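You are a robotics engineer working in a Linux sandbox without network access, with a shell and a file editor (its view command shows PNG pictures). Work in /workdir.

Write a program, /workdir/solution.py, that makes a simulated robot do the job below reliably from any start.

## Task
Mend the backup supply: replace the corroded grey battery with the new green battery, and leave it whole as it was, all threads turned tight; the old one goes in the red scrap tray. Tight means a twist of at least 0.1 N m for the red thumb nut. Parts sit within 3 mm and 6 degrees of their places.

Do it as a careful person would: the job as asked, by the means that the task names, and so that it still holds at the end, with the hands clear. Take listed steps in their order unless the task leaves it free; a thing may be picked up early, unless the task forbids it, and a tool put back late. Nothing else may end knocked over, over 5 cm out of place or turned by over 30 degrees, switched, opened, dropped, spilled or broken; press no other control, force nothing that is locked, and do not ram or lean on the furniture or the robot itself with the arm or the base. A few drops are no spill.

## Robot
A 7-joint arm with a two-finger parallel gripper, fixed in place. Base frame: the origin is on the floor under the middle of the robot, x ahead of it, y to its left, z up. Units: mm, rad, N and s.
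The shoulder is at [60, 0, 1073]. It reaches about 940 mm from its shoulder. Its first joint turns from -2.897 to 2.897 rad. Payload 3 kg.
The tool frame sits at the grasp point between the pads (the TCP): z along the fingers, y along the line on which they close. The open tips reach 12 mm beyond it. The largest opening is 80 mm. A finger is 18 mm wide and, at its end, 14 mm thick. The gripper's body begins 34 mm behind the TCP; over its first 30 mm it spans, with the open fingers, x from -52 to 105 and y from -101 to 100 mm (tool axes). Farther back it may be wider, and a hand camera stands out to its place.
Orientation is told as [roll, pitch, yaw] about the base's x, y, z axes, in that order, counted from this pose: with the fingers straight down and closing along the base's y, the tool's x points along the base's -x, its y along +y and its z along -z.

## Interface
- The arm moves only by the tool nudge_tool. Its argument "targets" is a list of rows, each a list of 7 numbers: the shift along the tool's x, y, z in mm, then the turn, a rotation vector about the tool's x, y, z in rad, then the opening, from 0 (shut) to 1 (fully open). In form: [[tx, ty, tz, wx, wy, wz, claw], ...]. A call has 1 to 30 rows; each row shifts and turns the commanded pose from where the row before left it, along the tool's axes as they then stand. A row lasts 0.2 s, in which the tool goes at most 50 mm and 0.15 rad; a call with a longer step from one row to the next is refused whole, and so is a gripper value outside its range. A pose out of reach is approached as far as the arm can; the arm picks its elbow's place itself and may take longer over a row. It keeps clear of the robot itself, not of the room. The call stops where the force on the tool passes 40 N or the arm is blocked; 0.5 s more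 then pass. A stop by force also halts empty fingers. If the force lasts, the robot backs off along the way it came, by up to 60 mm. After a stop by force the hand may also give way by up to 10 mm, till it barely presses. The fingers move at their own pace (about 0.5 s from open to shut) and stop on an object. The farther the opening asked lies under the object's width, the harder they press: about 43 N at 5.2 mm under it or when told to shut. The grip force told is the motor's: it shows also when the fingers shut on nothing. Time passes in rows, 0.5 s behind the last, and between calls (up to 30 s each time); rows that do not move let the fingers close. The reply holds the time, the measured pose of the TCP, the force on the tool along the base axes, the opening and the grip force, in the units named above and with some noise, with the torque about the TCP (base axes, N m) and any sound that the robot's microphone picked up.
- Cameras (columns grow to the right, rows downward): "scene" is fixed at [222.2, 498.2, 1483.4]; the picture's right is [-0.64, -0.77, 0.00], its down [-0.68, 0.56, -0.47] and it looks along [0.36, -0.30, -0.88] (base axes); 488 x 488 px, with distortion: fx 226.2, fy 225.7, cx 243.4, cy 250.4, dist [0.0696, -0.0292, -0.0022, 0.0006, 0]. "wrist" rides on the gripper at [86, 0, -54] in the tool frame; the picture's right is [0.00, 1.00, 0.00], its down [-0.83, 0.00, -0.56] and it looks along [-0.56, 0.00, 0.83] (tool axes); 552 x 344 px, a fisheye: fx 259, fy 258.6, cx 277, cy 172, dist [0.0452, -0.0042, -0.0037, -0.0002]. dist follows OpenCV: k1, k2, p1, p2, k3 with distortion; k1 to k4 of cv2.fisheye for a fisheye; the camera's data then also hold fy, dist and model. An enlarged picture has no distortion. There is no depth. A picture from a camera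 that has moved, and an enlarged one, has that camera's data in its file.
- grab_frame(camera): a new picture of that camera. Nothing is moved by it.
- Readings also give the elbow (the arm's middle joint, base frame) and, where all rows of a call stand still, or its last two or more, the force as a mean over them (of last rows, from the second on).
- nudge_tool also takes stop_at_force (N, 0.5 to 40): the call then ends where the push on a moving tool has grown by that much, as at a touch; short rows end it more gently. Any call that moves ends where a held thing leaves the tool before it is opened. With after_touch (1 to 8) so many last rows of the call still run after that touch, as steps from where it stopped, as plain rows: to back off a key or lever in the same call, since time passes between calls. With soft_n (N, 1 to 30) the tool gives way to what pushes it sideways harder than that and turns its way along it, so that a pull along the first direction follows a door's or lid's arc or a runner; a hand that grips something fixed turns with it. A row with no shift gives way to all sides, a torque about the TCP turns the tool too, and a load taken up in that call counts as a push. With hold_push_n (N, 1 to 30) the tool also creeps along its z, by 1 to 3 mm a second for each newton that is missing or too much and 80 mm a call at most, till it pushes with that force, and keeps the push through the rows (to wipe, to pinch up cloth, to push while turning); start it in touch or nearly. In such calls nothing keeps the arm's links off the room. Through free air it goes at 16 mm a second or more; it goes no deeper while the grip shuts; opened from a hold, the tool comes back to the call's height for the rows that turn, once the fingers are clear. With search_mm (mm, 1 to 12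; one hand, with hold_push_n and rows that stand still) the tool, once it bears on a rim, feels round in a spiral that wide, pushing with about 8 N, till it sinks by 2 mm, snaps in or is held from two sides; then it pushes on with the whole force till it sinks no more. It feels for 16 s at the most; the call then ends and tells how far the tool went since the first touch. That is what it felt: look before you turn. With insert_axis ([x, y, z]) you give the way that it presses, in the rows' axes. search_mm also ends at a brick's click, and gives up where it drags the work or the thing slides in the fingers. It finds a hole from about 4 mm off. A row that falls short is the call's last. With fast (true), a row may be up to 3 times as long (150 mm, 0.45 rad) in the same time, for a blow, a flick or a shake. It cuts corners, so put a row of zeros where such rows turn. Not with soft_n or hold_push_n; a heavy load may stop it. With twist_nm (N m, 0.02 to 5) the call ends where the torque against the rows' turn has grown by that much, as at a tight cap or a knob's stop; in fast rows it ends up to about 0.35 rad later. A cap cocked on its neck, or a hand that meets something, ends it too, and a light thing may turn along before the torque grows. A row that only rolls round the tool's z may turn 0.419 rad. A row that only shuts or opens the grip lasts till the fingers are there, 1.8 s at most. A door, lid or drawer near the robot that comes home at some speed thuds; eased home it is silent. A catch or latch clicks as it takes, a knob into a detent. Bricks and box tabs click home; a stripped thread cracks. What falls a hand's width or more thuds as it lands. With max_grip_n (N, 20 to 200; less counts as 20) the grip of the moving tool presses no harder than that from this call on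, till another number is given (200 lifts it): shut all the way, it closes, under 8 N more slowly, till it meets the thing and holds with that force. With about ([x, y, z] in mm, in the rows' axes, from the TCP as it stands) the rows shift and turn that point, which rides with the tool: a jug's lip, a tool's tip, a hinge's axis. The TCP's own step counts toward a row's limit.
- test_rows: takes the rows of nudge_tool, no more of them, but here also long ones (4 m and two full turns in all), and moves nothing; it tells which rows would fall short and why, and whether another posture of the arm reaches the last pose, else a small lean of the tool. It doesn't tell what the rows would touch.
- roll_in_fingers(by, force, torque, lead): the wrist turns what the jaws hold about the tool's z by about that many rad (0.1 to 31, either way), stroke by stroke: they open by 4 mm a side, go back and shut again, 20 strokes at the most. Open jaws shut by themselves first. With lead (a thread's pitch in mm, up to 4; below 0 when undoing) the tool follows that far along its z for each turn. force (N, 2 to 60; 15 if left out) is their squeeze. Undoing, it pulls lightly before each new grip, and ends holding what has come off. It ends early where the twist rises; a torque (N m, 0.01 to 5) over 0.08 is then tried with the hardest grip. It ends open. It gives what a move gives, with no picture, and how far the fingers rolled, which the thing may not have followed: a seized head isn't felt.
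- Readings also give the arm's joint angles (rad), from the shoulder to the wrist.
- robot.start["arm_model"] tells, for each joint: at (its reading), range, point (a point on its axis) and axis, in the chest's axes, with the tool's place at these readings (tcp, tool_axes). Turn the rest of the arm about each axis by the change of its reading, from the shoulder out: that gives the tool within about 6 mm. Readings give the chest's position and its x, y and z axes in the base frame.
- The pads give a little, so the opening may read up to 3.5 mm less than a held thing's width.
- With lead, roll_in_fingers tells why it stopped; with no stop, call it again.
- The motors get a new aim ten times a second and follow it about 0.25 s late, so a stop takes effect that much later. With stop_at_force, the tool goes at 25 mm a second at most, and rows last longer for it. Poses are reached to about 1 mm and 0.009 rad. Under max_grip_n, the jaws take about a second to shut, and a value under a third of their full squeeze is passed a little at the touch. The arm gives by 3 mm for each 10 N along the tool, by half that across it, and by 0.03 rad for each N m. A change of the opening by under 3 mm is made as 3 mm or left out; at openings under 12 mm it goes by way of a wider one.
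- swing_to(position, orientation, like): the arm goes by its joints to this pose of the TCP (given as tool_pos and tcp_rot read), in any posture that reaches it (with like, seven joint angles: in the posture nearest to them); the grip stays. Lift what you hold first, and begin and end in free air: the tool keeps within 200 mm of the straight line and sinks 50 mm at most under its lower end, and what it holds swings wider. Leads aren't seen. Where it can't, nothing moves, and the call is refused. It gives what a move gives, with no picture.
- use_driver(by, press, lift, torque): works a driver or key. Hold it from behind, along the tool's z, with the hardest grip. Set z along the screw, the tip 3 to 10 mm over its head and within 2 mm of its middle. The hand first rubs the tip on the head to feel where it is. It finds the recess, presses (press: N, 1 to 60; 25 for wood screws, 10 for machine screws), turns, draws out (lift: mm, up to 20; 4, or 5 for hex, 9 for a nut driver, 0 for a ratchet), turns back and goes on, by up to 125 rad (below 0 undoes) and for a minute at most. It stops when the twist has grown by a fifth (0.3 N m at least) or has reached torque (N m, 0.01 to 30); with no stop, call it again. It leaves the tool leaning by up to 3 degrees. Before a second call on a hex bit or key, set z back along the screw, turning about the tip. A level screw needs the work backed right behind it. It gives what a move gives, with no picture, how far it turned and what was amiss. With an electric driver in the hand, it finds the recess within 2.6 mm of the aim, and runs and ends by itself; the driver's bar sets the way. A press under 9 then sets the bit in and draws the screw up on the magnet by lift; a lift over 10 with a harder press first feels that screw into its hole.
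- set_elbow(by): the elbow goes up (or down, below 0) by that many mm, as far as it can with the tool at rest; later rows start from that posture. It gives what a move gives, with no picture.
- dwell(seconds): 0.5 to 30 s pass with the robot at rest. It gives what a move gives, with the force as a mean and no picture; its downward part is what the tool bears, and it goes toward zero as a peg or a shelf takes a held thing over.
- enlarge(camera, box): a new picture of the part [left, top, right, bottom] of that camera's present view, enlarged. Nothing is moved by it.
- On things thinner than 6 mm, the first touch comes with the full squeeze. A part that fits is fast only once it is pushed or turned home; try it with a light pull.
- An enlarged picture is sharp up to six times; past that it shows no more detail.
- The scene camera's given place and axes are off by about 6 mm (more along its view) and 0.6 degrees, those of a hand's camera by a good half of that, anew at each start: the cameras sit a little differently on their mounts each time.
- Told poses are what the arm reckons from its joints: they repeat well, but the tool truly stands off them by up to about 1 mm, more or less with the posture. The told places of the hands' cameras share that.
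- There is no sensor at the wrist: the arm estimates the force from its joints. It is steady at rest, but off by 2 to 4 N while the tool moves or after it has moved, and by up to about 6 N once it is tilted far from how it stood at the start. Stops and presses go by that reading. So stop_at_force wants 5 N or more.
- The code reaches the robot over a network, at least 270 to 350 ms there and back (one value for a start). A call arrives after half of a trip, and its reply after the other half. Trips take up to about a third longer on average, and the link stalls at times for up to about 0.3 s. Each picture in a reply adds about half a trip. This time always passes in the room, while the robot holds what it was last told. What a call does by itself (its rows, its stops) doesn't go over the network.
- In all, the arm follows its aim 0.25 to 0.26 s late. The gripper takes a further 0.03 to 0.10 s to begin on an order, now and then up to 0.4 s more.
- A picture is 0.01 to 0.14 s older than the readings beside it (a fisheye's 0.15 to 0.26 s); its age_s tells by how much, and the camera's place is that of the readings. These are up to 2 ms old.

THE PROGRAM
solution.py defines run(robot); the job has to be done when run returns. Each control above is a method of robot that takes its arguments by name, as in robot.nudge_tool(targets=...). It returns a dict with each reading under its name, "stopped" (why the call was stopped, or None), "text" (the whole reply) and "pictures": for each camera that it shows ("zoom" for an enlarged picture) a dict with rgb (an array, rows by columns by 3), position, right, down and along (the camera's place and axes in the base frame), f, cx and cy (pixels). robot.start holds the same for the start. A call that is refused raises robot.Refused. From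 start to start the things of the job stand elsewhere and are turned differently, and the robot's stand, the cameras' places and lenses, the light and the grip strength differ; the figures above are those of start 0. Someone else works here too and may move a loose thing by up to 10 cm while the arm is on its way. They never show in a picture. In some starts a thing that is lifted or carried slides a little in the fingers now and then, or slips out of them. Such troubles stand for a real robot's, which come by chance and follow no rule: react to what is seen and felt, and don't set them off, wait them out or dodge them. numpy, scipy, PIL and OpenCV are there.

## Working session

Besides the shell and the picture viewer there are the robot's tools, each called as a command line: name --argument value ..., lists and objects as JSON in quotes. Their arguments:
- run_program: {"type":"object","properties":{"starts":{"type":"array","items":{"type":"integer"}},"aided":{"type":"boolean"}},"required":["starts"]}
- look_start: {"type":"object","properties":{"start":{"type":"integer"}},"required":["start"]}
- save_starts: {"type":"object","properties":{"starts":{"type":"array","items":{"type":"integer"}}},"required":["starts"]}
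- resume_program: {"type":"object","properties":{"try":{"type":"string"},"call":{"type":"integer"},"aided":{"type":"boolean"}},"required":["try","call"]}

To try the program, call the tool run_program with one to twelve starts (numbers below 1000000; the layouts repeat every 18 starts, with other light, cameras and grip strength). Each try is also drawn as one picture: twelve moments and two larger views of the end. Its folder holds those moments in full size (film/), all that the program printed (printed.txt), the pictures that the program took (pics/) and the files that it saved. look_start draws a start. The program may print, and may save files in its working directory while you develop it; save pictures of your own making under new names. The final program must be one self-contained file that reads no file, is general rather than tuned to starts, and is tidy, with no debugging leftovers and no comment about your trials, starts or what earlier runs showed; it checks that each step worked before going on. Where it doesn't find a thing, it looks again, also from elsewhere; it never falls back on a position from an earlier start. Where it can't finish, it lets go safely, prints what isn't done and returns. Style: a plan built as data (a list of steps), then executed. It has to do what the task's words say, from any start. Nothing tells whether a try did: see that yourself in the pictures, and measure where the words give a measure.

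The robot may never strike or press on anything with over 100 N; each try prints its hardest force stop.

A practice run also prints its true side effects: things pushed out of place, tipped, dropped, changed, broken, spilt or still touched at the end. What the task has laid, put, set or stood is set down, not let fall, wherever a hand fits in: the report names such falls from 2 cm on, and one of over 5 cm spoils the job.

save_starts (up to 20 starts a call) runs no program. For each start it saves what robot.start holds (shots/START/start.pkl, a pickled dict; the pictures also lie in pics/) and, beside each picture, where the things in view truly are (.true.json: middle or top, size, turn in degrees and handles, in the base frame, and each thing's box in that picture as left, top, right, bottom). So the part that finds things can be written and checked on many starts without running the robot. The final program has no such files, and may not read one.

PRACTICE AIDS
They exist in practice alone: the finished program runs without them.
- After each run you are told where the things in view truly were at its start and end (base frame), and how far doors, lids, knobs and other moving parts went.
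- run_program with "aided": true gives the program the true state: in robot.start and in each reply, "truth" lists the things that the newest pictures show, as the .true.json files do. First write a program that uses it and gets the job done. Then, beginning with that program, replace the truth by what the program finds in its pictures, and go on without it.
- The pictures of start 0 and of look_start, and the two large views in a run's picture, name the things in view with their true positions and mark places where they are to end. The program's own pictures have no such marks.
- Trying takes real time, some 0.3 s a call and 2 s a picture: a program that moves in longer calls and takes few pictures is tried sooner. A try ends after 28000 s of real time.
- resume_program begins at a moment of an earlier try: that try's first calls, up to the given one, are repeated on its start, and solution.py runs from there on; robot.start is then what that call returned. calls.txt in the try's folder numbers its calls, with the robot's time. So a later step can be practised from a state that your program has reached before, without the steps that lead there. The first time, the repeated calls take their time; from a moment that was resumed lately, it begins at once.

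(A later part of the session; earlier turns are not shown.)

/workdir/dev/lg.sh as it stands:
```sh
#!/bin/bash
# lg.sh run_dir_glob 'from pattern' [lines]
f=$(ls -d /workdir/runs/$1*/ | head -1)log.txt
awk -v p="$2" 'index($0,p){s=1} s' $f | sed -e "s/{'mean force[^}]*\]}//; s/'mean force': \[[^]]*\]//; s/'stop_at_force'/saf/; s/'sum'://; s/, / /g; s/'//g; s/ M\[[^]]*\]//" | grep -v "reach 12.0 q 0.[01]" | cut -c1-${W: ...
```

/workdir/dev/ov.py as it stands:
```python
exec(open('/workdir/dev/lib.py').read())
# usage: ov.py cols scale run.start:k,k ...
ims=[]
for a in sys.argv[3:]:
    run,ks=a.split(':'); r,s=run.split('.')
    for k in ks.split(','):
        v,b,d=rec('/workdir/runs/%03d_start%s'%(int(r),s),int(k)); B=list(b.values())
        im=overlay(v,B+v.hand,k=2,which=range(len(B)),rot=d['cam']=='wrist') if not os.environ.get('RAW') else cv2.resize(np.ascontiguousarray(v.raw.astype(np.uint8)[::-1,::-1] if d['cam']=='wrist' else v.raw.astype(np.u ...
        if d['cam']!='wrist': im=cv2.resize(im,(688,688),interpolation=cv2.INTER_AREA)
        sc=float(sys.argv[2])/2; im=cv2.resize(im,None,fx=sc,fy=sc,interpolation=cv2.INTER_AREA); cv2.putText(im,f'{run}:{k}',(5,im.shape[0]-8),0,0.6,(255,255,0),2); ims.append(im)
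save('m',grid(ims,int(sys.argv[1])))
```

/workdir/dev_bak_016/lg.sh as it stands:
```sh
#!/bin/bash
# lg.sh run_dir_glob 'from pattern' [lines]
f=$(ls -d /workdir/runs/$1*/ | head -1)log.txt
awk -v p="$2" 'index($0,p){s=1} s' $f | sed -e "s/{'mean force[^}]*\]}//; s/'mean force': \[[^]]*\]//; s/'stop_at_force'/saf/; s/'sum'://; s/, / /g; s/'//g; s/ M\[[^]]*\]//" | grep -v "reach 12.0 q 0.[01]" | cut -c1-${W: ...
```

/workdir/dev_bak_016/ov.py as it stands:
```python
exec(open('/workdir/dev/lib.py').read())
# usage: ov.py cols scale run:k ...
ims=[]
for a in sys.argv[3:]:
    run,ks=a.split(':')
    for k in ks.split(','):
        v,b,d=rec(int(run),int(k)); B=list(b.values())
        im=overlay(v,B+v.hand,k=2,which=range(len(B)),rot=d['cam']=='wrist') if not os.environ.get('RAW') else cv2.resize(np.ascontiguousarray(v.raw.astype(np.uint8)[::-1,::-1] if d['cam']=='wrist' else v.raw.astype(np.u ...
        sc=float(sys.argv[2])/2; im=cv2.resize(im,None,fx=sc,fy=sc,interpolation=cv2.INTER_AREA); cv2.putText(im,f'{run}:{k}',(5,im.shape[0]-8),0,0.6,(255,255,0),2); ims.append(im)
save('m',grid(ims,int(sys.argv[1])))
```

View /workdir/start0/pics/000_scene.png

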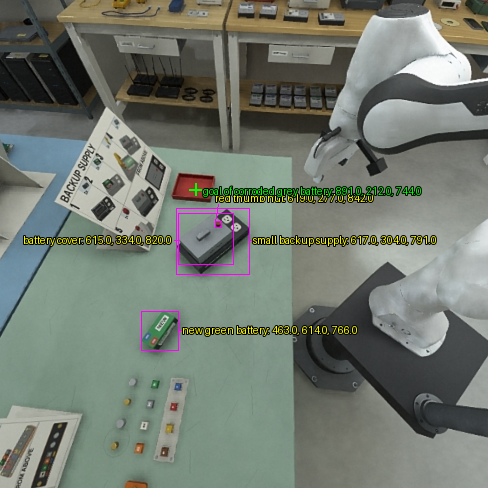

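```bash
cd /workdir && cat dev/tools.py dev/t5.py; ls runs; ls runs/017_start16 | head -50; W=230 dev/lg.sh 017_start4 '== find' 200
```

```text
import pickle, json, glob, sys, os
import numpy as np, cv2
def load(path): return pickle.load(open(path if path.endswith('.pkl') else path+'.pkl','rb'))
def save(name, im): cv2.imwrite('/workdir/pics/'+name+'.png', im[...,::-1])
def grid(ims, cols):
    H=max(i.shape[0] for i in ims); W=max(i.shape[1] for i in ims)
    out=np.zeros((H*((len(ims)+cols-1)//cols),W*cols,3),np.uint8)
    for k,i in enumerate(ims): out[k//cols*H:k//cols*H+i.shape[0], k%cols*W:k%cols*W+i.shape[1]]=i
    return out
exec(open('/workdir/dev/lib.py').read())
import time
cam=sys.argv[1]
ims=[]
for s in range(18):
    d=load(f'shots/{s}/start'); v=View(d['pictures'][cam])
    T={x['name']:x for c in ('scene','wrist') for x in json.load(open(f'shots/{s}/pics/000_{c}.true.json'))['things']}
    px=np.stack(np.meshgrid(np.arange(v.width),np.arange(v.height)),-1)
    c,_=v.colours(v.eye+100*v.rays(px)); 
    ims.append(np.clip(c@PAINT[:8]+(1-c.sum(-1,keepdims=True))*np.array([255,0,255]),0,255).astype(np.uint8))
    out=[]
    for n,sol,tn in [('S',assembly(frozenset(['cover','nut'])),'small backup supply'),('B',SHAPES['new battery'],'new green battery'),('T',SHAPES['tray'],'red scrap tray')]:
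        t0=time.time(); C=candidates(v,sol,shift(z=BENCH),np.array([60,0.]),950)
        t=T[tn]; p=np.array(t.get('centre',t.get('top')))
        if not C: out.append(f'{n} none'); continue
        sc,P=C[0]
        other=[a for a,Q in C if np.linalg.norm(Q[:2,3]-p[:2])>60]
        out.append(f"{n} {sc:.2f}/{C[1][0] if len(C)>1 else 0:.2f}/{max(other+[0]):.2f} d{np.linalg.norm(P[:2,3]-p[:2]):4.0f} a{np.degrees(wrap(heading(P)-np.radians(t['yaw']))):5.0f} {time.time()-t0:.1f}s")
    print(s,' | '.join(out))
save('m',grid(ims[:12],4))
002_start1
003_start4
004_start4
005_start4
006_start4
007_start4
008_start4
009_start4
010_start4
011_start4
012_start4
013_start4
014_start1
015_start4
016_start0
016_start1
016_start15
016_start3
016_start6
016_start9
017_start1
017_start10
017_start11
017_start12
017_start13
017_start14
017_start16
017_start2
017_start4
017_start5
017_start7
017_start8
018_start5
019_start5
020_start5
021_start4
022_start5
023_start4
024_start8
calls.txt
film
film.png
log.txt
map027.png
map046.png
map065.png
pics
printed.txt
solution.py
state000.pkl
state015.pkl
state027.pkl
state037.pkl
state055.pkl
v001.pkl
v002.pkl
v003.pkl
v004.pkl
v005.pkl
v006.pkl
v007.pkl
v008.pkl
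v009.pkl
v010.pkl
v011.pkl
v012.pkl
v013.pkl
v014.pkl
v015.pkl
v016.pkl
v017.pkl
v018.pkl
v019.pkl
v020.pkl
v021.pkl
== find the supply the new battery and the tray (call 0 t 0)
  #1 t5.1 nudge {n: 12  [-37.5 254.83 59.85 -0.0 0.0 -0.73] o: 80} -> [432.2 332.0 960.4] [-0.002 -0.002 0.728] F[0.4 -4.5 0.9] w80.0 j7 0.007  
  #2 picture 1 wrist
      match supply reach 4.0 q 0.10 sup 0.19 [468.4 359.6 739.6|0.2 0.1 -51.0] moved 5.63 err -0.7 5.5 0.1 yaw 3.0 tilt 0 (0.1s)
      match supply reach 12.0 q 0.68 sup 0.98 [465.5 348.5 746.6|0.2 0.2 -54.6] moved 10.57 err -3.5 -5.8 7.1 yaw -0.6 tilt 0 (0.1s)
  #3 t10.1 nudge {n: 15  [-39.59 5.37 15.46 -0.0 0.0 1.32] o: 80} -> [474.3 342.5 944.5] [-0.005 0.004 -0.586] F[0.1 -2.2 1.5] w80.0 j7 1.306  
  #4 picture 2 wrist
      match supply reach 4.0 q 0.74 sup 0.99 [461.4 356.0 746.9|0.2 0.4 -54.6] moved 8.51 err -7.5 1.6 7.4 yaw -0.6 tilt 0 (0.1s)
  #5 t15.0 nudge {n: 17  [3.85 20.11 29.5 -0.0 -0.01 -1.51] o: 80} -> [467.3 364.9 914.9] [-0.004 -0.002 0.925] F[1.4 -2.1 1.8] w80.0 j7 -0.103  
  #6 picture 3 wrist
      match supply reach 4.0 q 0.19 sup 0.32 [464.1 355.8 739.0|0.8 -1.2 -54.6] moved 8.28 err -6.1 2.2 -0.5 yaw -0.6 tilt 0 (0.1s)
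      match supply reach 12.0 q 0.44 sup 0.61 [466.9 348.2 746.8|1.1 0.2 -54.6] moved 7.88 err -2.8 -6.5 7.3 yaw -0.6 tilt 0 (0.1s)
      match supply reach 12.0 q 0.20 sup 0.40 [418.2 415.1 747.0|-0.1 -0.1 125.4] moved 13.84 err -50.8 61.0 7.5 yaw 179.4 tilt 0 (0.1s)
  #7 t20.1 nudge {n: 16  [8.81 7.38 -30.11 -0.0 -0.0 -1.48] o: 80} -> [459.6 354.4 944.5] [-0.002 -0.002 2.403] F[0.3 -2.9 0.4] w80.0 j7 -1.6  
  #8 picture 4 wrist
      match supply reach 4.0 q 0.74 sup 0.99 [474.5 351.2 746.6|-0.0 -0.2 -54.6] moved 8.18 err 5.5 -2.6 7.1 yaw -0.6 tilt 0 (0.1s)
  #9 t24.7 nudge {n: 16  [7.27 7.99 29.49 -0.0 0.0 -1.4] o: 80} -> [466.9 345.1 915.2] [0.0 0.0 -2.478] F[-0.4 -1.6 0.2] w80.0 j7 -2.944  
  #10 picture 5 wrist
      match supply reach 4.0 q 0.59 sup 0.80 [471.8 359.4 746.6|0.2 -0.0 -54.6] moved 8.65 err 2.6 5.3 7.1 yaw -0.6 tilt 0 (0.1s)
      mount [3.1 0.5 8.9|-0.3 -0.3 0.1] supply [468.2 353.9 740.0|0.0 0.0 -54.8] err -0.8 -0.1 0.5 yaw -0.8 tilt 0
  #11 t29.8 nudge {n: 17  [32.61 -74.07 -22.4 0.0 0.0 1.5] o: 80} -> [505.4 425.1 937.0] [0.002 -0.003 2.303] F[0.7 -2.2 -0.4] w80.0 j7 -1.408  
  #12 t34.2 nudge {n: 17  [-71.54 -37.84 -22.4 0.0 0.0 1.5] o: 80} -> [544.2 505.4 959.6] [0.003 0.002 0.805] F[0.2 -2.8 -0.8] w80.0 j7 0.065  
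  #13 picture 6 wrist
      match new battery reach 4.0 q 0.60 sup 0.86 [578.0 531.7 740.0|0.0 0.0 -63.8] moved 12.58 err -0.1 -0.3 0.3 yaw 0.2 tilt 0 (0.0s)
  #14 t38.0 nudge {n: 12  [6.31 -277.64 -0.79 0.0 -0.0 0.4] o: 80} -> [702.8 275.2 960.7] [0.0 0.0 0.403] F[1.4 -1.2 0.9] w80.0 j7 0.002  
  #15 picture 7 wrist
      match tray reach 4.0 q 0.33 sup 0.40 [748.6 285.7 740.0|-0.0 -0.0 132.5] moved 8.93 err -1.4 2.7 0.3 yaw 177.5 tilt 0 (0.0s)
      match tray reach 12.0 q 0.64 sup 0.77 [748.9 283.0 739.9|-0.0 -0.0 134.6] moved 3.59 err -1.1 -0.0 0.2 yaw 179.6 tilt 0 (0.0s)
      match tray reach 12.0 q 0.63 sup 0.76 [748.9 283.0 739.9|0.0 0.0 -45.4] moved 3.60 err -1.1 -0.0 0.2 yaw -0.4 tilt 0 (0.0s)
      match tray reach 12.0 q 0.20 sup 0.30 [748.7 304.4 740.0|0.0 0.0 45.0] moved 9.58 err -1.3 21.4 0.3 yaw 90.0 tilt 0 (0.0s)
      match tray reach 12.0 q 0.20 sup 0.29 [748.6 304.4 740.0|-0.0 -0.0 -135.0] moved 9.61 err -1.4 21.4 0.3 yaw -90.0 tilt 0 (0.0s)
== undo the thumb nut (call 15 t 38.0)
  #16 t41.8 nudge {n: 10  [210.78 62.37 40.7 0.0 0.0 0.84] o: 80} -> [482.8 331.6 919.4] [0.007 -0.003 -0.433] F[0.1 -1.9 1.3] w80.0 j7 1.093  
  #17 t43.5 nudge {n: 1  [0.0 0.0 0.0 0.0 0.0 0.0] o: 38} -> [482.9 331.4 919.4] [0.0 0.002 -0.431] F[1.6 -2.5 0.6] w38.3 j7 1.089  
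  #18 picture 8 wrist
      match supply reach 4.0 q 0.73 sup 0.99 [468.3 354.1 739.9|0.0 0.0 -54.9] moved 0.31 err -0.7 0.1 0.4 yaw -0.9 tilt 0 (0.1s)
  #19 t46.8 nudge {saf: 8.0 n: 9  [-0.66 0.95 41.46 -0.0 -0.0 0.0] o: 38} -> [484.7 331.6 877.7] [-0.001 0.002 -0.433] F[0.6 -2.5 0.2] w38.3 j7 1.086  
  #20 picture 9 wrist
      match supply reach 4.0 q 0.71 sup 0.98 [468.4 354.2 740.1|0.0 0.0 -54.9] moved 0.22 err -0.6 0.2 0.6 yaw -0.9 tilt 0 (0.1s)
  #21 t50.3 nudge {saf: 8.0 n: 10  [0.86 0.08 27.57 -0.0 -0.0 0.0] o: 38} -> [483.8 332.0 849.7] [-0.001 0.002 -0.433] F[-0.7 -2.1 1.9] w38.3 j7 1.086  
  #22 t113.6 roll_ {by: -31 lead: -1.0 force: 20} -> [483.9 331.9 853.1] [0.005 0.011 -1.663] F[-1.2 -4.8 3.2] w28.1 j7 -3.456  { fingers rolled: -17.628 strokes: 6}
  #23 t182.8 roll_ {by: -31 lead: -1.0 force: 20} -> [483.8 331.0 854.8] [-0.005 0.005 -1.658] F[0.2 -2.8 -0.6] w28.1 j7 -3.445  { fingers rolled: -15.708 strokes: 6}
  #24 t212.2 roll_ {by: -31 lead: -1.0 force: 20} -> [483.8 331.8 860.4] [-0.007 0.005 -1.651] F[-0.1 -2.5 -1.7] w17.1 j7 -3.457 it has come off its thread and is still held {fingers rolled: -6.283 strokes: 3}
  #25 t213.2 nudge {n: 1  [0.0 0.0 0.0 0.0 0.0 0.0] o: 0} -> [483.8 331.8 860.4] [-0.007 0.005 -1.651] F[-0.1 -2.6 -1.7] w16.8 j7 -3.457  
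  #26 t216.4 nudge {n: 12  [0.08 -0.11 -16.0 0.0 -0.0 0.0] o: 0} -> [484.1 331.1 875.9] [-0.007 0.005 -1.651] F[-0.4 -2.1 -1.2] w16.8 j7 -3.482  
  #27 t217.5 nudge {n: 1  [0.72 -0.42 -9.16 0.0 -0.0 0.0] o: 0} -> [483.2 332.5 885.1] [-0.005 0.005 -1.651] F[0.0 -2.4 -1.5] w16.8 j7 -3.492  
== set the thumb nut aside (call 27 t 217.5)
      parking nut [600.0 120.0 740.0|0.0 0.0 -94.6] room 106 (0.1s)
  #28 t222.7 nudge {n: 21  [-5.86 68.76 -0.44 -0.0 0.0 1.92] o: 0} -> [522.5 261.9 885.1] [-0.004 -0.005 2.718] F[-1.2 -2.6 -0.3] w16.8 j7 -1.946  
  #29 t227.8 nudge {n: 21  [66.61 -18.01 -0.25 0.0 0.0 1.92] o: 0} -> [561.9 190.6 884.7] [0.003 -0.001 0.794] F[-1.6 -2.2 -0.4] w16.8 j7 -0.309  
  #30 t232.8 nudge {n: 21  [-39.71 -56.44 -0.07 0.0 -0.0 1.92] o: 0} -> [600.1 120.1 885.0] [0.0 0.002 -1.124] F[-0.9 -2.0 -0.5] w16.8 j7 1.361  
  #31 picture 10 wrist
      held nut sup 0.90 tool in part [-0.3 0.3 15.6|0.0 0.7 30.0] err -0.2 -0.2 -0.1 yaw -164.4 tilt 1
  #32 t239.3 nudge {saf: 8.0 n: 25  [-0.74 0.22 121.37 -0.0 0.01 0.0] o: 0} -> [600.4 119.9 762.3] [0.0 0.011 -1.133] F[-0.7 -1.3 1.7] w16.8 j7 1.386  
  #33 t240.4 nudge {n: 1  [0.23 0.03 -0.79 -0.0 -0.0 -0.0] o: 0} -> [600.5 119.8 763.1] [0.0 0.011 -1.133] F[-1.3 -2.8 2.4] w16.8 j7 1.386  
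  #34 t241.4 nudge {n: 1  [0.31 0.0 -0.31 -0.0 -0.0 -0.0] o: 0} -> [600.5 119.8 763.0] [-0.002 0.011 -1.133] F[-1.3 -2.6 2.3] w16.8 j7 1.386  
  #35 t242.5 nudge {n: 1  [0.31 0.02 -0.37 -0.0 -0.0 0.0] o: 0} -> [599.8 120.8 764.2] [0.0 0.011 -1.133] F[-0.1 -1.4 -1.3] w16.8 j7 1.386  
  #36 t245.2 nudge {saf: 6.0 n: 13  [-0.91 0.2 18.57 -0.0 0.0 -0.01] o: 0} -> [599.9 120.0 755.2] [-0.002 0.011 -1.133] F[-0.3 -1.4 -0.3] w16.8 j7 1.386 TOUCH 
      landed -0.42 over
  #37 t246.5 nudge {n: 1  [0.0 0.0 0.0 0.0 0.0 0.0] o: 34} -> [599.9 120.0 755.2] [-0.002 0.011 -1.133] F[0.1 -1.3 -1.3] w33.9 j7 1.386  
  #38 t249.4 nudge {n: 10  [1.43 -0.26 -129.79 -0.0 -0.0 0.0] o: 34} -> [599.9 120.3 885.0] [0.0 0.011 -1.133] F[-0.1 -1.1 -0.8] w33.9 j7 1.361  
  #39 picture 11 wrist
      match nut reach 4.0 q 0.62 sup 1.00 [599.4 120.1 740.0|0.0 -0.0 -95.0] moved 0.41 err -0.6 0.1 0.5 yaw -165.0 tilt 0 (0.0s)
== lift off the cover (call 39 t 249.4)
  #40 t254.4 nudge {n: 18  [103.67 85.03 -16.3 0.0 -0.0 -1.66] o: 34} -> [524.1 250.6 902.2] [0.0 0.003 0.531] F[0.0 -2.9 0.2] w33.9 j7 0.052  
  #41 t258.9 nudge {n: 18  [-93.72 95.79 -17.08 0.0 0.0 -1.66] o: 34} -> [448.6 380.6 919.1] [0.0 0.004 2.185] F[-0.4 -3.3 -0.1] w33.9 j7 -1.239  
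  #42 t260.4 nudge {n: 1  [0.0 0.0 0.0 0.0 0.0 0.0] o: 36} -> [448.7 380.5 919.1] [0.0 0.004 2.185] F[-0.5 -3.2 -0.1] w36.8 j7 -1.239  
  #43 picture 12 wrist
      match supply reach 4.0 q 0.68 sup 0.89 [467.4 353.6 740.0|0.0 0.0 -55.0] moved 1.16 err -0.6 0.6 0.5 yaw -0.0 tilt 0 (0.1s)
  #44 t263.8 nudge {saf: 8.0 n: 9  [-0.3 0.1 41.13 0.0 -0.0 0.0] o: 36} -> [448.8 380.4 877.9] [0.002 -0.005 2.185] F[0.0 -0.9 1.0] w36.8 j7 -1.185  
  #45 picture 13 wrist
      match supply reach 4.0 q 0.72 sup 0.95 [467.4 353.6 740.3|0.0 0.0 -55.0] moved 0.30 err -0.6 0.6 0.8 yaw 0.0 tilt 0 (0.1s)
  #46 t267.3 nudge {saf: 8.0 n: 10  [-0.26 0.09 27.62 0.0 0.0 0.0] o: 36} -> [448.7 380.3 850.1] [0.002 0.004 2.184] F[-0.7 -1.6 0.3] w36.8 j7 -1.121  
  #47 t268.6 nudge {n: 1  [0.0 0.0 0.0 0.0 0.0 0.0] o: 0} -> [448.8 380.3 850.3] [0.002 0.003 2.185] F[0.2 -2.8 1.4] w15.7 j7 -1.121  
  #48 t271.8 nudge {n: 12  [0.05 0.03 -16.0 0.0 0.0 -0.0] o: 0} -> [448.6 380.2 865.7] [0.002 0.003 2.185] F[-0.9 -2.8 -1.4] w15.7 j7 -1.145  
  #49 t274.1 nudge {n: 7  [0.23 -0.09 -66.32 0.0 0.0 -0.0] o: 0} -> [449.0 380.6 932.5] [0.002 0.004 2.183] F[-0.4 -1.6 -3.2] w15.7 j7 -1.251  
      parking cover [380.0 680.0 740.0|0.0 0.0 -24.9] room 150 (0.1s)
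  #50 t278.1 nudge {n: 14  [-248.84 -177.03 -0.44 0.0 0.0 -0.52] o: 0} -> [377.5 681.4 931.9] [0.0 0.004 2.704] F[0.3 -3.9 0.2] w15.7 j7 -1.328  
  #51 picture 14 wrist
      held cover sup 0.77 tool in part [-2.9 0.4 62.1|-0.0 0.2 -179.8] err -1.0 -0.2 0.3 yaw -0.2 tilt 0
  #52 t284.7 nudge {saf: 8.0 n: 25  [-0.53 -0.14 121.83 0.0 0.0 -0.01] o: 0} -> [377.8 681.7 809.7] [0.0 0.004 2.704] F[0.2 -2.9 -1.3] w15.7 j7 -1.304  
  #53 t287.2 nudge {saf: 6.0 n: 12  [-0.26 0.26 17.63 0.0 0.0 -0.01] o: 0} -> [378.5 681.9 802.4] [0.0 0.004 2.712] F[-1.1 -2.2 1.3] w15.7 j7 -1.312 TOUCH 
      landed 0.33 over
  #54 t288.5 nudge {n: 1  [0.0 0.0 0.0 0.0 0.0 0.0] o: 32} -> [378.4 681.9 802.4] [0.0 0.004 2.712] F[-0.6 -1.2 1.1] w31.6 j7 -1.312  
  #55 t290.7 nudge {n: 7  [0.33 0.0 -82.6 0.0 -0.0 -0.0] o: 32} -> [378.0 681.3 885.4] [0.0 0.004 2.712] F[-0.1 -1.5 -0.7] w31.6 j7 -1.328  
  #56 picture 15 wrist
      match cover reach 4.0 q 0.67 sup 0.87 [380.5 680.5 740.1|0.0 0.0 -24.9] moved 0.51 err -0.5 0.5 0.6 yaw -0.9 tilt 0 (0.1s)
== pull out the link (call 56 t 290.7)
  #57 t296.9 nudge {n: 23  [225.53 -6.61 -11.79 -0.0 -0.0 2.1] o: 32} -> [425.8 412.7 896.7] [0.002 -0.005 0.611] F[-1.1 -0.5 0.4] w31.6 j7 0.335  
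  #58 t298.0 nudge {n: 1  [0.0 0.0 0.0 0.0 0.0 0.0] o: 38} -> [425.8 412.8 896.8] [0.002 -0.005 0.613] F[-1.2 -0.6 0.4] w37.7 j7 0.335  
  #59 picture 16 wrist
      match supply reach 4.0 q 0.65 sup 0.86 [467.4 353.4 740.0|0.0 -0.0 -55.0] moved 0.33 err -0.6 0.4 0.5 yaw -0.0 tilt 0 (0.1s)
  #60 t301.3 nudge {saf: 8.0 n: 9  [0.05 -0.55 41.61 0.0 0.0 0.0] o: 38} -> [426.1 411.8 855.6] [0.0 0.002 0.607] F[-1.3 -3.8 1.3] w37.7 j7 0.37  
  #61 picture 17 wrist
      match supply reach 4.0 q 0.62 sup 0.82 [467.5 353.5 740.0|-0.0 0.0 -55.1] moved 0.15 err -0.4 0.5 0.5 yaw -0.1 tilt 0 (0.1s)
  #62 t304.8 nudge {saf: 8.0 n: 10  [-0.62 0.46 28.39 -0.0 -0.0 -0.0] o: 38} -> [427.5 412.6 826.7] [0.002 0.002 0.607] F[-2.8 -2.5 1.5] w37.7 j7 0.393  
  #63 t305.9 nudge {n: 1  [0.61 0.36 -0.3 0.0 0.0 0.0] o: 38} -> [427.5 412.6 826.9] [0.0 0.002 0.607] F[-2.8 -2.4 1.5] w37.7 j7 0.393  
  #64 t306.9 nudge {n: 1  [0.61 0.36 -0.18 0.0 -0.0 0.0] o: 38} -> [426.3 412.8 828.4] [0.0 0.002 0.607] F[0.4 -2.1 0.8] w37.7 j7 0.394  
  #65 t308.0 nudge {n: 1  [0.09 -0.15 0.71 0.0 -0.0 0.0] o: 38} -> [426.3 412.9 826.9] [0.002 0.002 0.607] F[-0.1 -3.2 1.6] w37.7 j7 0.396  
  #66 t309.2 nudge {n: 1  [0.0 0.0 0.0 0.0 0.0 0.0] o: 0} -> [426.8 412.4 827.1] [0.0 0.002 0.614] F[1.5 -3.5 1.1] w17.1 j7 0.389  
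  #67 t312.5 nudge {n: 12  [0.03 0.0 -16.0 0.0 -0.0 0.0] o: 0} -> [425.9 412.3 843.4] [0.002 0.002 0.616] F[1.0 -1.4 -1.0] w17.1 j7 0.374  {heard: pop}
  #68 t314.7 nudge {n: 7  [-0.66 -0.36 -65.3 0.0 -0.0 0.0] o: 0} -> [426.9 412.6 909.0] [0.002 0.0 0.607] F[0.6 -1.3 0.5] w17.1 j7 0.326  
      parking link [260.0 500.0 740.0|0.0 0.0 -25.2] room 113 (0.1s)
  #69 t317.5 nudge {n: 9  [46.66 180.36 0.49 0.0 0.0 -0.52] o: 0} -> [259.3 499.4 906.7] [-0.009 0.004 1.129] F[-0.2 -2.0 -0.4] w17.1 j7 0.206  
  #70 picture 18 wrist
      held link sup 0.67 tool in part [0.7 -1.7 39.0|0.0 -1.0 90.3] err -0.6 1.8 0.2 yaw -0.6 tilt 1
  #71 t324.0 nudge {saf: 8.0 n: 24  [1.58 -0.58 119.7 -0.01 -0.02 -0.01] o: 0} -> [258.7 498.8 787.4] [0.002 -0.012 1.138] F[-1.1 -3.3 1.3] w17.1 j7 0.353  
  #72 t325.0 nudge {n: 1  [-0.07 -0.87 0.24 0.0 0.0 0.0] o: 0} -> [259.8 499.0 786.8] [0.002 -0.012 1.138] F[-0.9 -3.1 1.1] w17.1 j7 0.349  
  #73 t326.1 nudge {n: 1  [0.31 -0.32 -0.12 0.0 0.0 0.0] o: 0} -> [260.4 497.9 787.1] [0.002 -0.012 1.138] F[-0.1 -3.1 -0.1] w17.1 j7 0.349  
  #74 t328.6 nudge {saf: 6.0 n: 13  [0.23 0.51 18.11 0.0 -0.0 0.0] o: 0} -> [260.2 498.2 779.6] [0.001 -0.014 1.138] F[-0.4 -2.7 1.3] w17.1 j7 0.358 TOUCH 
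      landed 0.61 over
  #75 t329.9 nudge {n: 1  [0.0 0.0 0.0 0.0 0.0 0.0] o: 34} -> [260.2 498.2 779.6] [0.001 -0.014 1.138] F[-0.6 -2.7 0.9] w34.2 j7 0.358  
  #76 t332.3 nudge {n: 8  [-1.48 0.11 -105.39 0.0 0.0 -0.0] o: 34} -> [260.3 497.8 884.9] [0.002 -0.019 1.136] F[0.8 -2.4 0.5] w34.2 j7 0.218  
  #77 picture 19 wrist
      match link reach 4.0 q 0.79 sup 0.96 [259.6 498.6 740.0|0.0 -0.0 -25.3] moved 1.49 err -0.4 0.6 0.5 yaw -0.3 tilt 0 (0.1s)
== put the old battery in the scrap tray (call 77 t 332.3)
  #78 t337.1 nudge {n: 15  [112.03 -170.33 27.09 0.14 0.27 -1.05] o: 34} -> [444.9 386.5 884.2] [-0.002 0.297 2.175] F[-0.3 -2.2 -0.2] w34.2 j7 -0.897  
  #79 t338.3 nudge {n: 1  [0.0 0.0 0.0 0.0 0.0 0.0] o: 63} -> [444.8 386.4 884.1] [-0.002 0.297 2.183] F[0.1 -1.6 -1.3] w63.2 j7 -0.904  
  #80 picture 20 wrist
      match supply reach 4.0 q 0.65 sup 0.87 [467.3 353.7 740.2|0.0 0.0 -55.0] moved 0.32 err -0.7 0.7 0.7 yaw 0.0 tilt 0 (0.1s)
  #81 t342.1 nudge {saf: 8.0 n: 10  [-14.86 0.44 47.45 -0.0 0.0 0.0] o: 63} -> [444.1 387.2 834.2] [0.0 0.306 2.184] F[1.6 -2.8 0.4] w63.2 j7 -0.815  
  #82 picture 21 wrist
      match supply reach 4.0 q 0.58 sup 0.82 [467.4 353.6 740.0|0.1 0.0 -54.9] moved 0.21 err -0.7 0.5 0.5 yaw 0.1 tilt 0 (0.1s)
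  #83 t345.6 nudge {saf: 8.0 n: 10  [-7.44 0.37 26.97 0.0 -0.01 0.0] o: 63} -> [444.8 386.2 806.4] [0.002 0.297 2.183] F[-0.2 -0.6 0.5] w63.2 j7 -0.782  
  #84 t347.3 nudge {n: 1  [0.0 0.0 0.0 0.0 0.0 0.0] o: 0} -> [445.0 386.0 806.7] [0.002 0.297 2.175] F[0.6 -0.3 0.6] w43.2 j7 -0.777  
  #85 t350.6 nudge {n: 12  [4.68 0.03 -15.3 0.0 0.0 -0.0] o: 0} -> [445.5 385.8 822.5] [0.002 0.297 2.175] F[0.2 0.7 -7.2] w43.2 j7 -0.801  
  #86 t353.4 nudge {n: 10  [27.0 0.48 -89.76 0.0 0.0 -0.0] o: 0} -> [444.5 385.2 917.1] [0.002 0.297 2.175] F[1.9 -0.6 -7.9] w43.2 j7 -0.951  
  #87 t357.7 nudge {n: 17  [290.57 -22.96 77.88 0.32 0.0 -1.18] o: 0} -> [750.1 284.7 915.1] [0.0 0.295 -2.883] F[-0.1 -0.1 -4.6] w43.2 j7 -2.648  
  #88 picture 22 wrist
      held old battery sup 0.86 tool in part [1.1 -0.3 46.1|-0.0 17.1 179.9] err -1.1 0.6 1.3 yaw -0.1 tilt 0
      match tray reach 4.0 q 0.78 sup 0.99 [748.5 283.6 740.0|-0.0 -0.0 134.7] moved 0.77 err -1.5 0.6 0.3 yaw 179.7 tilt 0 (0.1s)
  #89 t364.1 nudge {saf: 8.0 n: 24  [-34.82 0.97 111.63 -0.0 0.0 0.0] o: 0} -> [749.8 284.9 797.9] [-0.002 0.302 -2.885] F[0.6 -1.8 -4.1] w43.2 j7 -2.562  
  #90 t365.2 nudge {n: 1  [-0.32 0.78 -0.27 0.0 0.0 -0.0] o: 0} -> [749.2 284.4 798.3] [-0.002 0.3 -2.885] F[-0.3 -2.2 -6.2] w43.2 j7 -2.56  
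  #91 t366.3 nudge {n: 1  [0.07 0.58 0.1 0.0 -0.0 0.0] o: 0} -> [750.5 283.4 797.8] [-0.002 0.3 -2.887] F[-0.7 -1.0 -4.7] w43.2 j7 -2.564  
  #92 t368.1 nudge {n: 1  [-0.42 -0.2 -0.36 -0.0 -0.0 0.0] o: 0} -> [749.4 284.1 798.0] [-0.002 0.3 -2.885] F[0.1 -0.7 -5.4] w43.2 j7 -2.562  
  #93 t370.7 nudge {saf: 6.0 n: 12  [-5.12 0.57 17.08 -0.0 -0.0 0.0] o: 0} -> [749.4 284.4 790.9] [-0.002 0.3 -2.885] F[0.2 -1.8 -3.1] w43.2 j7 -2.557 TOUCH 
      landed 0.73 over
  #94 t372.7 nudge {n: 1  [0.0 0.0 0.0 0.0 0.0 0.0] o: 59} -> [749.1 283.2 789.8] [-0.002 0.3 -2.885] F[-0.7 0.0 -0.7] w59.2 j7 -2.559  
  #95 t375.2 nudge {n: 8  [27.94 -0.18 -90.31 0.0 -0.0 0.0] o: 59} -> [749.5 282.7 885.3] [-0.002 0.3 -2.885] F[0.0 -2.2 -1.9] w59.2 j7 -2.62  
== put the new battery in (call 95 t 375.2)
  #96 t379.9 nudge {n: 19  [-226.01 -153.89 -56.55 -0.35 0.0 1.33] o: 59} -> [578.6 533.3 883.7] [0.002 0.298 2.023] F[0.0 -2.0 -0.6] w59.2 j7 -0.963  
  #97 t381.0 nudge {n: 1  [0.0 0.0 0.0 0.0 0.0 0.0] o: 63} -> [578.8 533.2 883.9] [0.002 0.298 2.023] F[0.1 -2.0 -0.4] w63.2 j7 -0.963  
  #98 picture 23 wrist
      match new battery reach 4.0 q 0.70 sup 0.92 [577.5 532.0 740.2|0.0 -0.0 -63.8] moved 0.56 err -0.5 -0.0 0.5 yaw 0.2 tilt 0 (0.1s)
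  #99 t385.2 nudge {saf: 8.0 n: 14  [-20.03 1.59 66.76 0.0 0.0 -0.0] o: 63} -> [577.7 531.4 813.4] [0.002 0.298 2.032] F[1.4 -0.6 0.5] w63.2 j7 -0.939  
  #100 picture 24 wrist
      match new battery reach 4.0 q 0.74 sup 0.98 [577.2 531.9 740.7|0.0 -0.0 -63.8] moved 0.60 err -0.8 -0.1 1.0 yaw 0.2 tilt 0 (0.1s)
  #101 t388.5 nudge {saf: 8.0 n: 9  [-8.48 0.17 25.3 0.0 0.0 0.0] o: 63} -> [577.8 531.2 787.1] [0.0 0.307 2.032] F[-0.7 -1.2 0.2] w63.2 j7 -0.929  
  #102 t389.6 nudge {n: 1  [-0.57 0.12 0.06 -0.0 -0.0 0.0] o: 63} -> [577.2 532.0 786.8] [0.0 0.307 2.032] F[0.5 -2.0 0.2] w63.2 j7 -0.929  
  #103 t391.3 nudge {n: 1  [0.0 0.0 0.0 0.0 0.0 0.0] o: 0} -> [577.5 531.7 787.1] [-0.003 0.306 2.023] F[1.4 -3.3 0.2] w42.9 j7 -0.92  
  #104 t394.6 nudge {n: 12  [4.82 -0.05 -15.26 0.0 -0.0 0.0] o: 0} -> [577.5 531.2 802.7] [-0.002 0.306 2.023] F[0.7 -2.4 -6.6] w42.9 j7 -0.925  
  #105 t397.9 nudge {n: 12  [33.76 -0.48 -108.35 0.0 -0.0 -0.0] o: 0} -> [577.3 531.7 916.8] [-0.002 0.306 2.023] F[-0.2 -1.8 -6.7] w42.9 j7 -0.976  
  #106 t400.5 nudge {n: 9  [56.8 187.63 18.33 0.05 0.0 -0.15] o: 0} -> [445.3 385.8 915.1] [-0.009 0.304 2.182] F[-0.1 -0.1 -6.5] w42.9 j7 -0.97  
  #107 picture 25 wrist
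      held new battery sup 0.91 tool in part [-0.3 1.1 46.2|0.1 18.3 -179.5] err -1.5 0.2 1.2 yaw -0.3 tilt 0
      match supply reach 4.0 q 0.62 sup 0.88 [467.7 354.0 740.0|0.0 0.0 -55.0] moved 0.56 err -0.3 1.0 0.5 yaw 0.0 tilt 0 (0.1s)
  #108 t404.9 nudge {saf: 8.0 n: 14  [-21.84 -0.89 63.0 -0.01 0.02 -0.01] o: 0} -> [445.5 387.4 848.5] [0.003 0.319 2.194] F[0.2 -2.4 -6.5] w42.9 j7 -0.874  
  #109 picture 26 wrist
      held new battery sup 0.92 tool in part [-0.4 0.8 46.2|0.1 18.3 -179.6] err -1.0 0.5 0.6 yaw -0.7 tilt 1
      match supply reach 4.0 q 0.74 sup 1.00 [467.4 353.6 740.0|0.0 0.0 -55.0] moved 0.48 err -0.6 0.6 0.5 yaw 0.0 tilt 0 (0.1s)
  #110 t407.2 nudge {saf: 8.0 n: 3  [-3.35 0.64 9.54 0.0 0.0 0.0] o: 0} -> [444.8 387.5 838.0] [0.005 0.319 2.194] F[0.1 -2.1 -4.7] w42.9 j7 -0.857  
  #111 t412.9 nudge {saf: 8.0 n: 28  [-12.76 0.03 39.6 0.0 0.0 0.0] o: 0} -> [444.6 387.8 807.2] [-0.002 0.318 2.189] F[-0.8 -0.8 -4.0] w42.9 j7 -0.805 TOUCH 
      landed 0.81 over
  #112 t414.1 nudge {n: 1  [0.0 0.0 0.0 0.0 0.0 0.0] o: 59} -> [444.7 387.9 807.4] [-0.002 0.318 2.189] F[0.1 -1.1 -0.2] w58.9 j7 -0.805  
  #113 t416.2 nudge {n: 6  [24.03 -0.15 -72.99 0.0 0.0 -0.0] o: 59} -> [443.8 387.3 883.9] [-0.002 0.32 2.189] F[1.1 -0.2 -1.6] w58.9 j7 -0.915  
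  #114 picture 27 wrist
      match supply reach 4.0 q 0.66 sup 0.87 [467.4 354.1 740.2|-0.0 -0.0 -55.0] moved 0.50 err -0.6 1.1 0.7 yaw -0.0 tilt 0 (0.1s)
      in seat [-0.2 0.1 0.5|-0.1 0.3 0.1] sup 0.89
== plug the link in (call 114 t 416.2)
  #115 t420.8 nudge {n: 15  [-124.56 159.4 -34.98 -0.16 -0.26 1.06] o: 59} -> [259.4 500.2 884.5] [-0.004 0.0 1.127] F[1.3 -2.4 0.2] w58.9 j7 0.199  
  #116 t422.2 nudge {n: 1  [0.0 0.0 0.0 0.0 0.0 0.0] o: 38} -> [259.6 500.0 884.6] [-0.004 0.0 1.127] F[1.4 -2.6 0.1] w38.0 j7 0.199  
  #117 picture 28 wrist
      match link reach 4.0 q 0.76 sup 0.91 [259.7 498.4 740.0|-0.0 0.0 -25.1] moved 0.31 err -0.3 0.4 0.5 yaw -0.1 tilt 0 (0.0s)
  #118 t426.9 nudge {saf: 8.0 n: 16  [1.44 -0.64 77.65 -0.0 0.0 -0.01] o: 38} -> [259.2 498.6 806.1] [-0.004 0.002 1.127] F[0.2 -1.9 -0.6] w38.0 j7 0.288  
  #119 picture 29 wrist
      match link reach 4.0 q 0.69 sup 0.93 [260.0 498.6 740.1|-0.0 -0.0 -25.2] moved 0.37 err -0.0 0.6 0.6 yaw -0.2 tilt 0 (0.0s)
  #120 t430.3 nudge {saf: 8.0 n: 10  [-0.36 -0.62 27.03 -0.0 -0.0 -0.0] o: 38} -> [260.2 498.0 778.8] [0.002 -0.002 1.133] F[-0.5 -2.7 1.6] w38.0 j7 0.304  
  #121 t431.4 nudge {n: 1  [-0.27 0.29 -0.16 -0.0 -0.0 -0.0] o: 38} -> [260.0 499.0 779.2] [0.002 -0.002 1.133] F[0.5 -3.3 1.4] w38.0 j7 0.304  
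  #122 t432.6 nudge {n: 1  [0.0 0.0 0.0 0.0 0.0 0.0] o: 0} -> [259.9 498.9 779.1] [0.002 -0.002 1.133] F[0.2 -3.5 1.4] w17.1 j7 0.304  
  #123 t435.9 nudge {n: 12  [-0.03 0.03 -16.0 -0.0 -0.0 -0.0] o: 0} -> [260.1 498.6 795.0] [0.002 -0.002 1.133] F[-1.1 -2.6 -1.5] w17.1 j7 0.288  
  #124 t439.2 nudge {n: 12  [-0.42 0.54 -114.14 -0.0 -0.0 -0.0] o: 0} -> [259.0 498.6 909.5] [0.002 -0.002 1.133] F[-0.1 -1.9 -0.9] w17.1 j7 0.161  
  #125 t441.9 nudge {n: 9  [-35.84 -182.36 0.2 0.0 0.0 0.52] o: 0} -> [427.9 413.6 908.7] [0.002 -0.005 0.614] F[0.0 -1.7 0.1] w17.1 j7 0.297  
  #126 picture 30 wrist
      held link sup 0.85 tool in part [0.6 0.3 39.1|0.0 -0.1 90.1] err 0.3 0.9 0.1 yaw 0.1 tilt 0
      match supply reach 4.0 q 0.61 sup 0.82 [467.5 353.7 739.9|-0.0 -0.0 -55.1] moved 0.50 err -0.5 0.7 0.4 yaw -0.1 tilt 0 (0.1s)
  #127 t445.9 nudge {saf: 8.0 n: 12  [1.67 -0.39 56.47 0.0 0.0 0.0] o: 0} -> [426.8 413.3 851.9] [0.002 0.003 0.605] F[-1.2 -2.7 0.3] w17.1 j7 0.34  
  #128 picture 31 wrist
      held link sup 0.75 tool in part [0.4 0.2 38.9|0.0 -0.1 90.1] err 0.3 0.5 -0.5 yaw -0.4 tilt 0
      match supply reach 4.0 q 0.61 sup 0.82 [467.6 353.6 740.2|-0.0 0.0 -55.0] moved 0.28 err -0.3 0.6 0.7 yaw -0.0 tilt 0 (0.1s)
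  #129 t448.2 nudge {saf: 8.0 n: 3  [0.45 -0.77 13.56 0.0 -0.0 -0.01] o: 0} -> [426.7 412.5 838.9] [-0.005 0.005 0.614] F[-1.3 -1.7 0.1] w17.1 j7 0.351  
  #130 t451.1 nudge {saf: 6.0 n: 15  [-0.11 -0.1 21.56 -0.01 -0.01 0.0] o: 0} -> [426.8 412.2 828.3] [0.002 -0.005 0.614] F[0.3 -2.0 0.9] w17.1 j7 0.351 TOUCH 
      landed 0.96 over
  #131 t454.3 nudge {hold_push_n: 30 soft_n: 3 n: 12  [0.0 0.0 0.0 0.0 0.0 0.0] o: 0} -> [427.0 412.6 826.8] [-0.002 0.0 0.616] F[-1.3 -2.4 29.3] w17.1 j7 0.354  { heard: snap}
  #132 t457.2 nudge {hold_push_n: 2 soft_n: 3 n: 10  [0.0 0.0 0.0 0.0 0.0 0.0] o: 0} -> [427.0 412.5 826.8] [-0.002 -0.002 0.616] F[1.6 0.8 0.9] w17.1 j7 0.354  
  #133 t458.4 nudge {n: 1  [0.0 0.0 0.0 0.0 0.0 0.0] o: 34} -> [426.0 411.6 826.7] [-0.002 -0.002 0.616] F[-0.3 -2.4 0.5] w34.2 j7 0.354  
  #134 t460.3 nudge {n: 5  [-0.12 -0.12 -60.0 -0.0 0.0 0.0] o: 34} -> [425.9 411.8 886.3] [-0.002 -0.002 0.616] F[0.4 -2.3 -1.1] w34.2 j7 0.314  
  #135 picture 32 wrist
      match supply reach 4.0 q 0.63 sup 0.83 [467.7 353.6 740.1|-0.0 -0.0 -55.1] moved 0.13 err -0.3 0.6 0.6 yaw -0.1 tilt 0 (0.1s)
      in seat [0.0 -0.4 -0.2|-0.0 -0.0 0.1] sup 0.90
== put the cover on (call 135 t 460.3)
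```

```bash
cd /workdir && grep -h "roll_" runs/02[0-3]*/log.txt | cut -c1-330 | sed -e 's/ F\[[^]]*\]//; s/ M\[[^]]*\]//' | tail -32; grep -h -B1 -A1 "left the tool" runs/017_start16/log.txt | cut -c1-600; grep -h "out of reach" runs/0*/log.txt | head -3 | cut -c1-600; python3 dev/ov.py 2 1 17.4:11,9
```

```text
      held link sup 0.60 tool in part [-0.3 -0.7 41.8|0.1 -0.5 89.8] err -1.0 1.8 -0.4 yaw -0.2 tilt 0
  #68 t309.3 nudge {'stop_at_force': 8.0, 'n': 24, 'sum': [2.31, 0.07, 119.13, -0.0, -0.01, -0.0], 'o': 0} -> [360.5, 559.5, 788.8] [0.003, -0.011, 1.686] F[0.3, 0.7, 1.7] M[0.01, 0.17, 0.06] w0.0 j7 -0.365 stopped in row 24: the held thing left the tool; the commanded pose is now the measured one {'stopped in row 24': 'the held thing left the tool; the commanded pose is now the measured one'}
!!  Trouble('the link has slipped out')
  #91 t359.4 nudge {'n': 15, 'sum': [172.1, -264.95, 50.36, -0.27, 0.0, 0.94], 'o': 0} -> [623.8, -390.9, 915.3] [0.006, 0.29, 0.382] F[1.3, -0.2, -6.4] M[0.05, 0.08, 0.02] w42.9 j7 -1.45  {'out of reach, approached as far as the arm can': 'row 12 (row 12: joint 1 at its end (1 is at the shoulder); short by 6.0 mm and 0.017 rad)'}
!!  Trouble('the pose is out of reach')
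  #92 t360.8 nudge {'n': 5, 'sum': [17.16, 0.34, -57.49, -0.0, 0.0, 0.0], 'o': 0} -> [624.1, -388.7, 946.3] [0.003, 0.29, 0.393] F[-0.6, 0.4, -5.1] M[-0.12, -0.19, 0.05] w42.9 j7 -1.463  {'out of reach, approached as far as the arm can': 'row 3 (row 3: joint 1 at its end (1 is at the shoulder); short by 9.0 mm and 0.0 rad)'}grep: runs/02[0-3]*/log.txt: No such file or directory
```

View /workdir/pics/m.png

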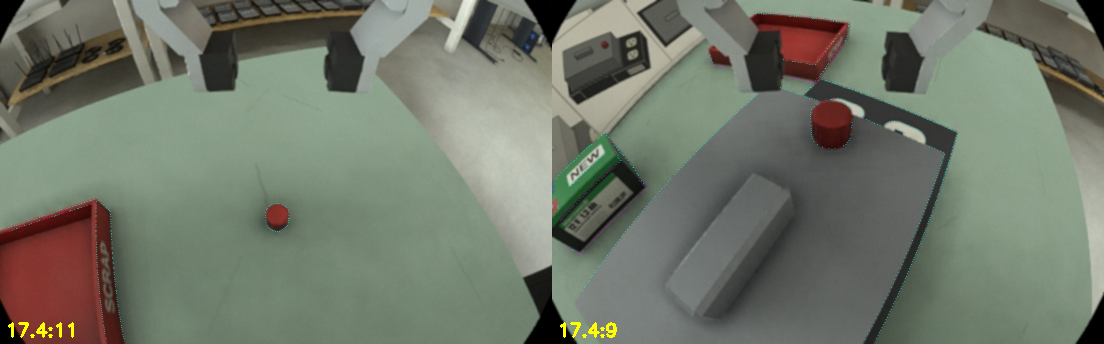

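```bash
cd /workdir && for r in 020_start5 021_start4 022_start5 023_start4; do echo == $r; cut -c1-260 runs/$r/printed.txt | head -14; done; tail -30 runs/023_start4/solution.py; grep -h "roll_" runs/017_start4/log.txt | tail -4 | cut -c1-400
```

```text
== 020_start5
[(69.0, 837.0)]
14 8 {} rolled 13.998 6  None [(-15.0, 835.0)]
1.5 4 {} rolled 1.501 2  None [(-100.0, 835.0)]
1.5 4 {} rolled 1.501 2  None [(174.0, 835.0)]
1.5 4 {} rolled 1.501 2  None [(112.0, 835.0)]
1.5 8 {} rolled 1.501 3  None [(112.0, 835.0)]
1.5 8 {} rolled 1.501 3  None [(110.0, 835.0)]
1.5 14 {} rolled 1.501 2  None [(108.0, 835.0)]
1.5 14 {} rolled 1.501 2  None [(108.0, 835.0)]
1.5 20 {} rolled 1.501 3  None [(108.0, 835.0)]
1.5 20 {} rolled 1.501 4  None [(99.0, 835.0)]
1.5 30 {} rolled 1.501 3  None [(98.0, 835.0)]
1.5 30 {} rolled 1.501 4  None [(97.0, 835.0)]
1.5 45 {} rolled 1.501 3  None [(96.0, 835.0)]
== 021_start4
[(39.0, 837.0)]
14 8 {} rolled 13.998 6  None [(-40.0, 836.0)]
1.5 4 {} rolled 1.501 2  None [(-125.0, 835.0)]
1.5 4 {} rolled 1.501 2  None [(150.0, 835.0)]
1.5 4 {} rolled 1.501 2  None [(64.0, 835.0)]
1.5 8 {} rolled 1.501 3  None [(41.0, 835.0)]
1.5 8 {} rolled 1.501 4  None [(39.0, 835.0)]
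1.5 14 {} rolled 1.501 2  None [(38.0, 835.0)]
1.5 14 {} rolled 1.501 3  None [(36.0, 835.0)]
1.5 20 {} rolled 1.501 3  None [(34.0, 835.0)]
1.5 20 {} rolled 0.314 3 it turns too hard, or the strokes slip, at about 0.33 N m None [(29.0, 835.0)]
1.5 30 {} rolled 0.785 3 it turns too hard, or the strokes slip, at about 0.38 N m None [(28.0, 835.0)]
1.5 30 {} rolled 1.501 4  None [(27.0, 835.0)]
1.5 45 {} rolled 0.035 2 it turns too hard, or the strokes slip, at about 0.25 N m None [(27.0, 835.0)]
== 022_start5
14 20 {} rolled 13.998 6  None [-46.0, -13.0]
9 60 {'torque': 0.25} rolled 4.049 4 the twist at the wrist rose to the torque asked for None [-46.0, 100.0]
2 60 {'torque': 0.25} rolled 0.035 2 the twist at the wrist rose to the torque asked for None [-46.0, 97.0]
2 60 {'torque': 0.25} rolled 0.017 2 the twist at the wrist rose to the torque asked for None [-46.0, 97.0]
-2 60 {} rolled -2.007 3  None [-46.0, -158.0]
9 60 {'torque': 0.2} rolled 1.518 3 the twist at the wrist rose to the torque asked for None [-46.0, 106.0]
2 60 {'torque': 0.2} rolled 0.035 2 the twist at the wrist rose to the torque asked for None [-46.0, 103.0]
2 60 {'torque': 0.2} rolled 0.035 2 the twist at the wrist rose to the torque asked for None [-46.0, 100.0]
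-2 60 {} rolled -2.007 3  None [-46.0, -150.0]
9 60 {'torque': 0.3} rolled 1.972 3 the twist at the wrist rose to the torque asked for None [-46.0, 97.0]
2 60 {'torque': 0.3} rolled 2.007 2  None [-46.0, 96.0]
2 60 {'torque': 0.3} rolled 0.017 2 the twist at the wrist rose to the torque asked for None [-46.0, 96.0]
-2 60 {} rolled -2.007 3  None [-46.0, -157.0]
== 023_start4
14 20 {} rolled 13.998 6  None [-55.0, -43.0]
9 60 {'torque': 0.25} rolled 4.957 5 the twist at the wrist rose to the torque asked for None [-55.0, 31.0]
2 60 {'torque': 0.25} rolled 0.017 2 the twist at the wrist rose to the torque asked for None [-55.0, 30.0]
2 60 {'torque': 0.25} rolled 0.035 2 the twist at the wrist rose to the torque asked for None [-55.0, 28.0]
-2 60 {} rolled -2.007 3  None [-55.0, 139.0]
9 60 {'torque': 0.2} rolled 1.518 3 the twist at the wrist rose to the torque asked for None [-55.0, 38.0]
2 60 {'torque': 0.2} rolled 0.017 2 the twist at the wrist rose to the torque asked for None [-55.0, 35.0]
2 60 {'torque': 0.2} rolled 0.017 2 the twist at the wrist rose to the torque asked for None [-55.0, 32.0]
-2 60 {} rolled -2.007 3  None [-55.0, 144.0]
9 60 {'torque': 0.3} rolled 1.972 3 the twist at the wrist rose to the torque asked for None [-55.0, 29.0]
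2 60 {'torque': 0.3} rolled 2.007 3  None [-55.0, 24.0]
2 60 {'torque': 0.3} rolled 0.035 2 the twist at the wrist rose to the torque asked for None [-55.0, 24.0]
-2 60 {} rolled -2.007 3  None [-55.0, 70.0]

def run(robot):
    job = Job(robot)
    for index, (title, step, *arguments) in enumerate(PLAN):
        for attempt in range(3):
            try:
                step(job, *arguments)
                break
            except Trouble as trouble:
                print(f"Could not {title}: {trouble}.")
                job.withdraw()
                job.work.photograph()
                if any(name not in job.work.loose and name not in job.work.seated and name != job.work.held for name in SEATS):
                    job.arm.call("grab_frame", camera="scene")
                    job.arm.grip(80)
                    job.work.travel(job.work.vantage(job.arm.pose[:3, 3]))
                    job.work.photograph()
                    return
        else:
            return
    print("Done.")

def run(robot):
    def yaw():
        t=robot.grab_frame(camera='wrist')['truth']; return [(x['yaw']) for x in t if x['name'] in('red thumb nut','small backup supply')]
    def go(by,f,**k):
        r=robot.roll_in_fingers(by=by,lead=1 if by>0 else -1,force=f,**k); print(by,f,k,'rolled',r['fingers rolled'],r['strokes'],(r['stopped'] or '')[:70],r.get('heard'),yaw())
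    go(14,20)
    for tq in (0.25,0.2,0.3):
        go(9,60,torque=tq); go(2,60,torque=tq); go(2,60,torque=tq); go(-2,60)
  #23 t182.8 roll_ {'by': -31, 'lead': -1.0, 'force': 20} -> [483.8, 331.0, 854.8] [-0.005, 0.005, -1.658] F[0.2, -2.8, -0.6] M[0.2, 0.0, -0.04] w28.1 j7 -3.445  {'mean force': [0.23, -2.83, -0.59], 'fingers rolled': -15.708, 'strokes': 6}
  #24 t212.2 roll_ {'by': -31, 'lead': -1.0, 'force': 20} -> [483.8, 331.8, 860.4] [-0.007, 0.005, -1.651] F[-0.1, -2.5, -1.7] M[0.16, -0.05, 0.03] w17.1 j7 -3.457 it has come off its thread and is still held {'fingers rolled': -6.283, 'strokes': 3}
  #180 t623.4 roll_ {'by': 31, 'lead': 1.0, 'force': 20, 'torque': 0.16} -> [484.0, 331.3, 854.9] [-0.011, 0.009, -1.672] F[1.1, -0.4, 0.9] M[-0.13, 0.13, -0.03] w27.8 j7 2.068  {'mean force': [0.16, -0.98, 0.62], 'fingers rolled': 20.071, 'strokes': 7}
  #181 t699.1 roll_ {'by': 31, 'lead': 1.0, 'force': 20, 'torque': 0.16} -> [483.9, 330.9, 852.2] [0.0, 0.012, -0.607] F[-0.7, -2.0, 0.8] M[0.21, -0.24, 0.14] w28.1 j7 1.129 the twist at the wrist rose to the torque asked for {'mean force': [-0.58, -2.31, 0.84], 'fingers rolled': 18.012, 'strokes': 8}
```

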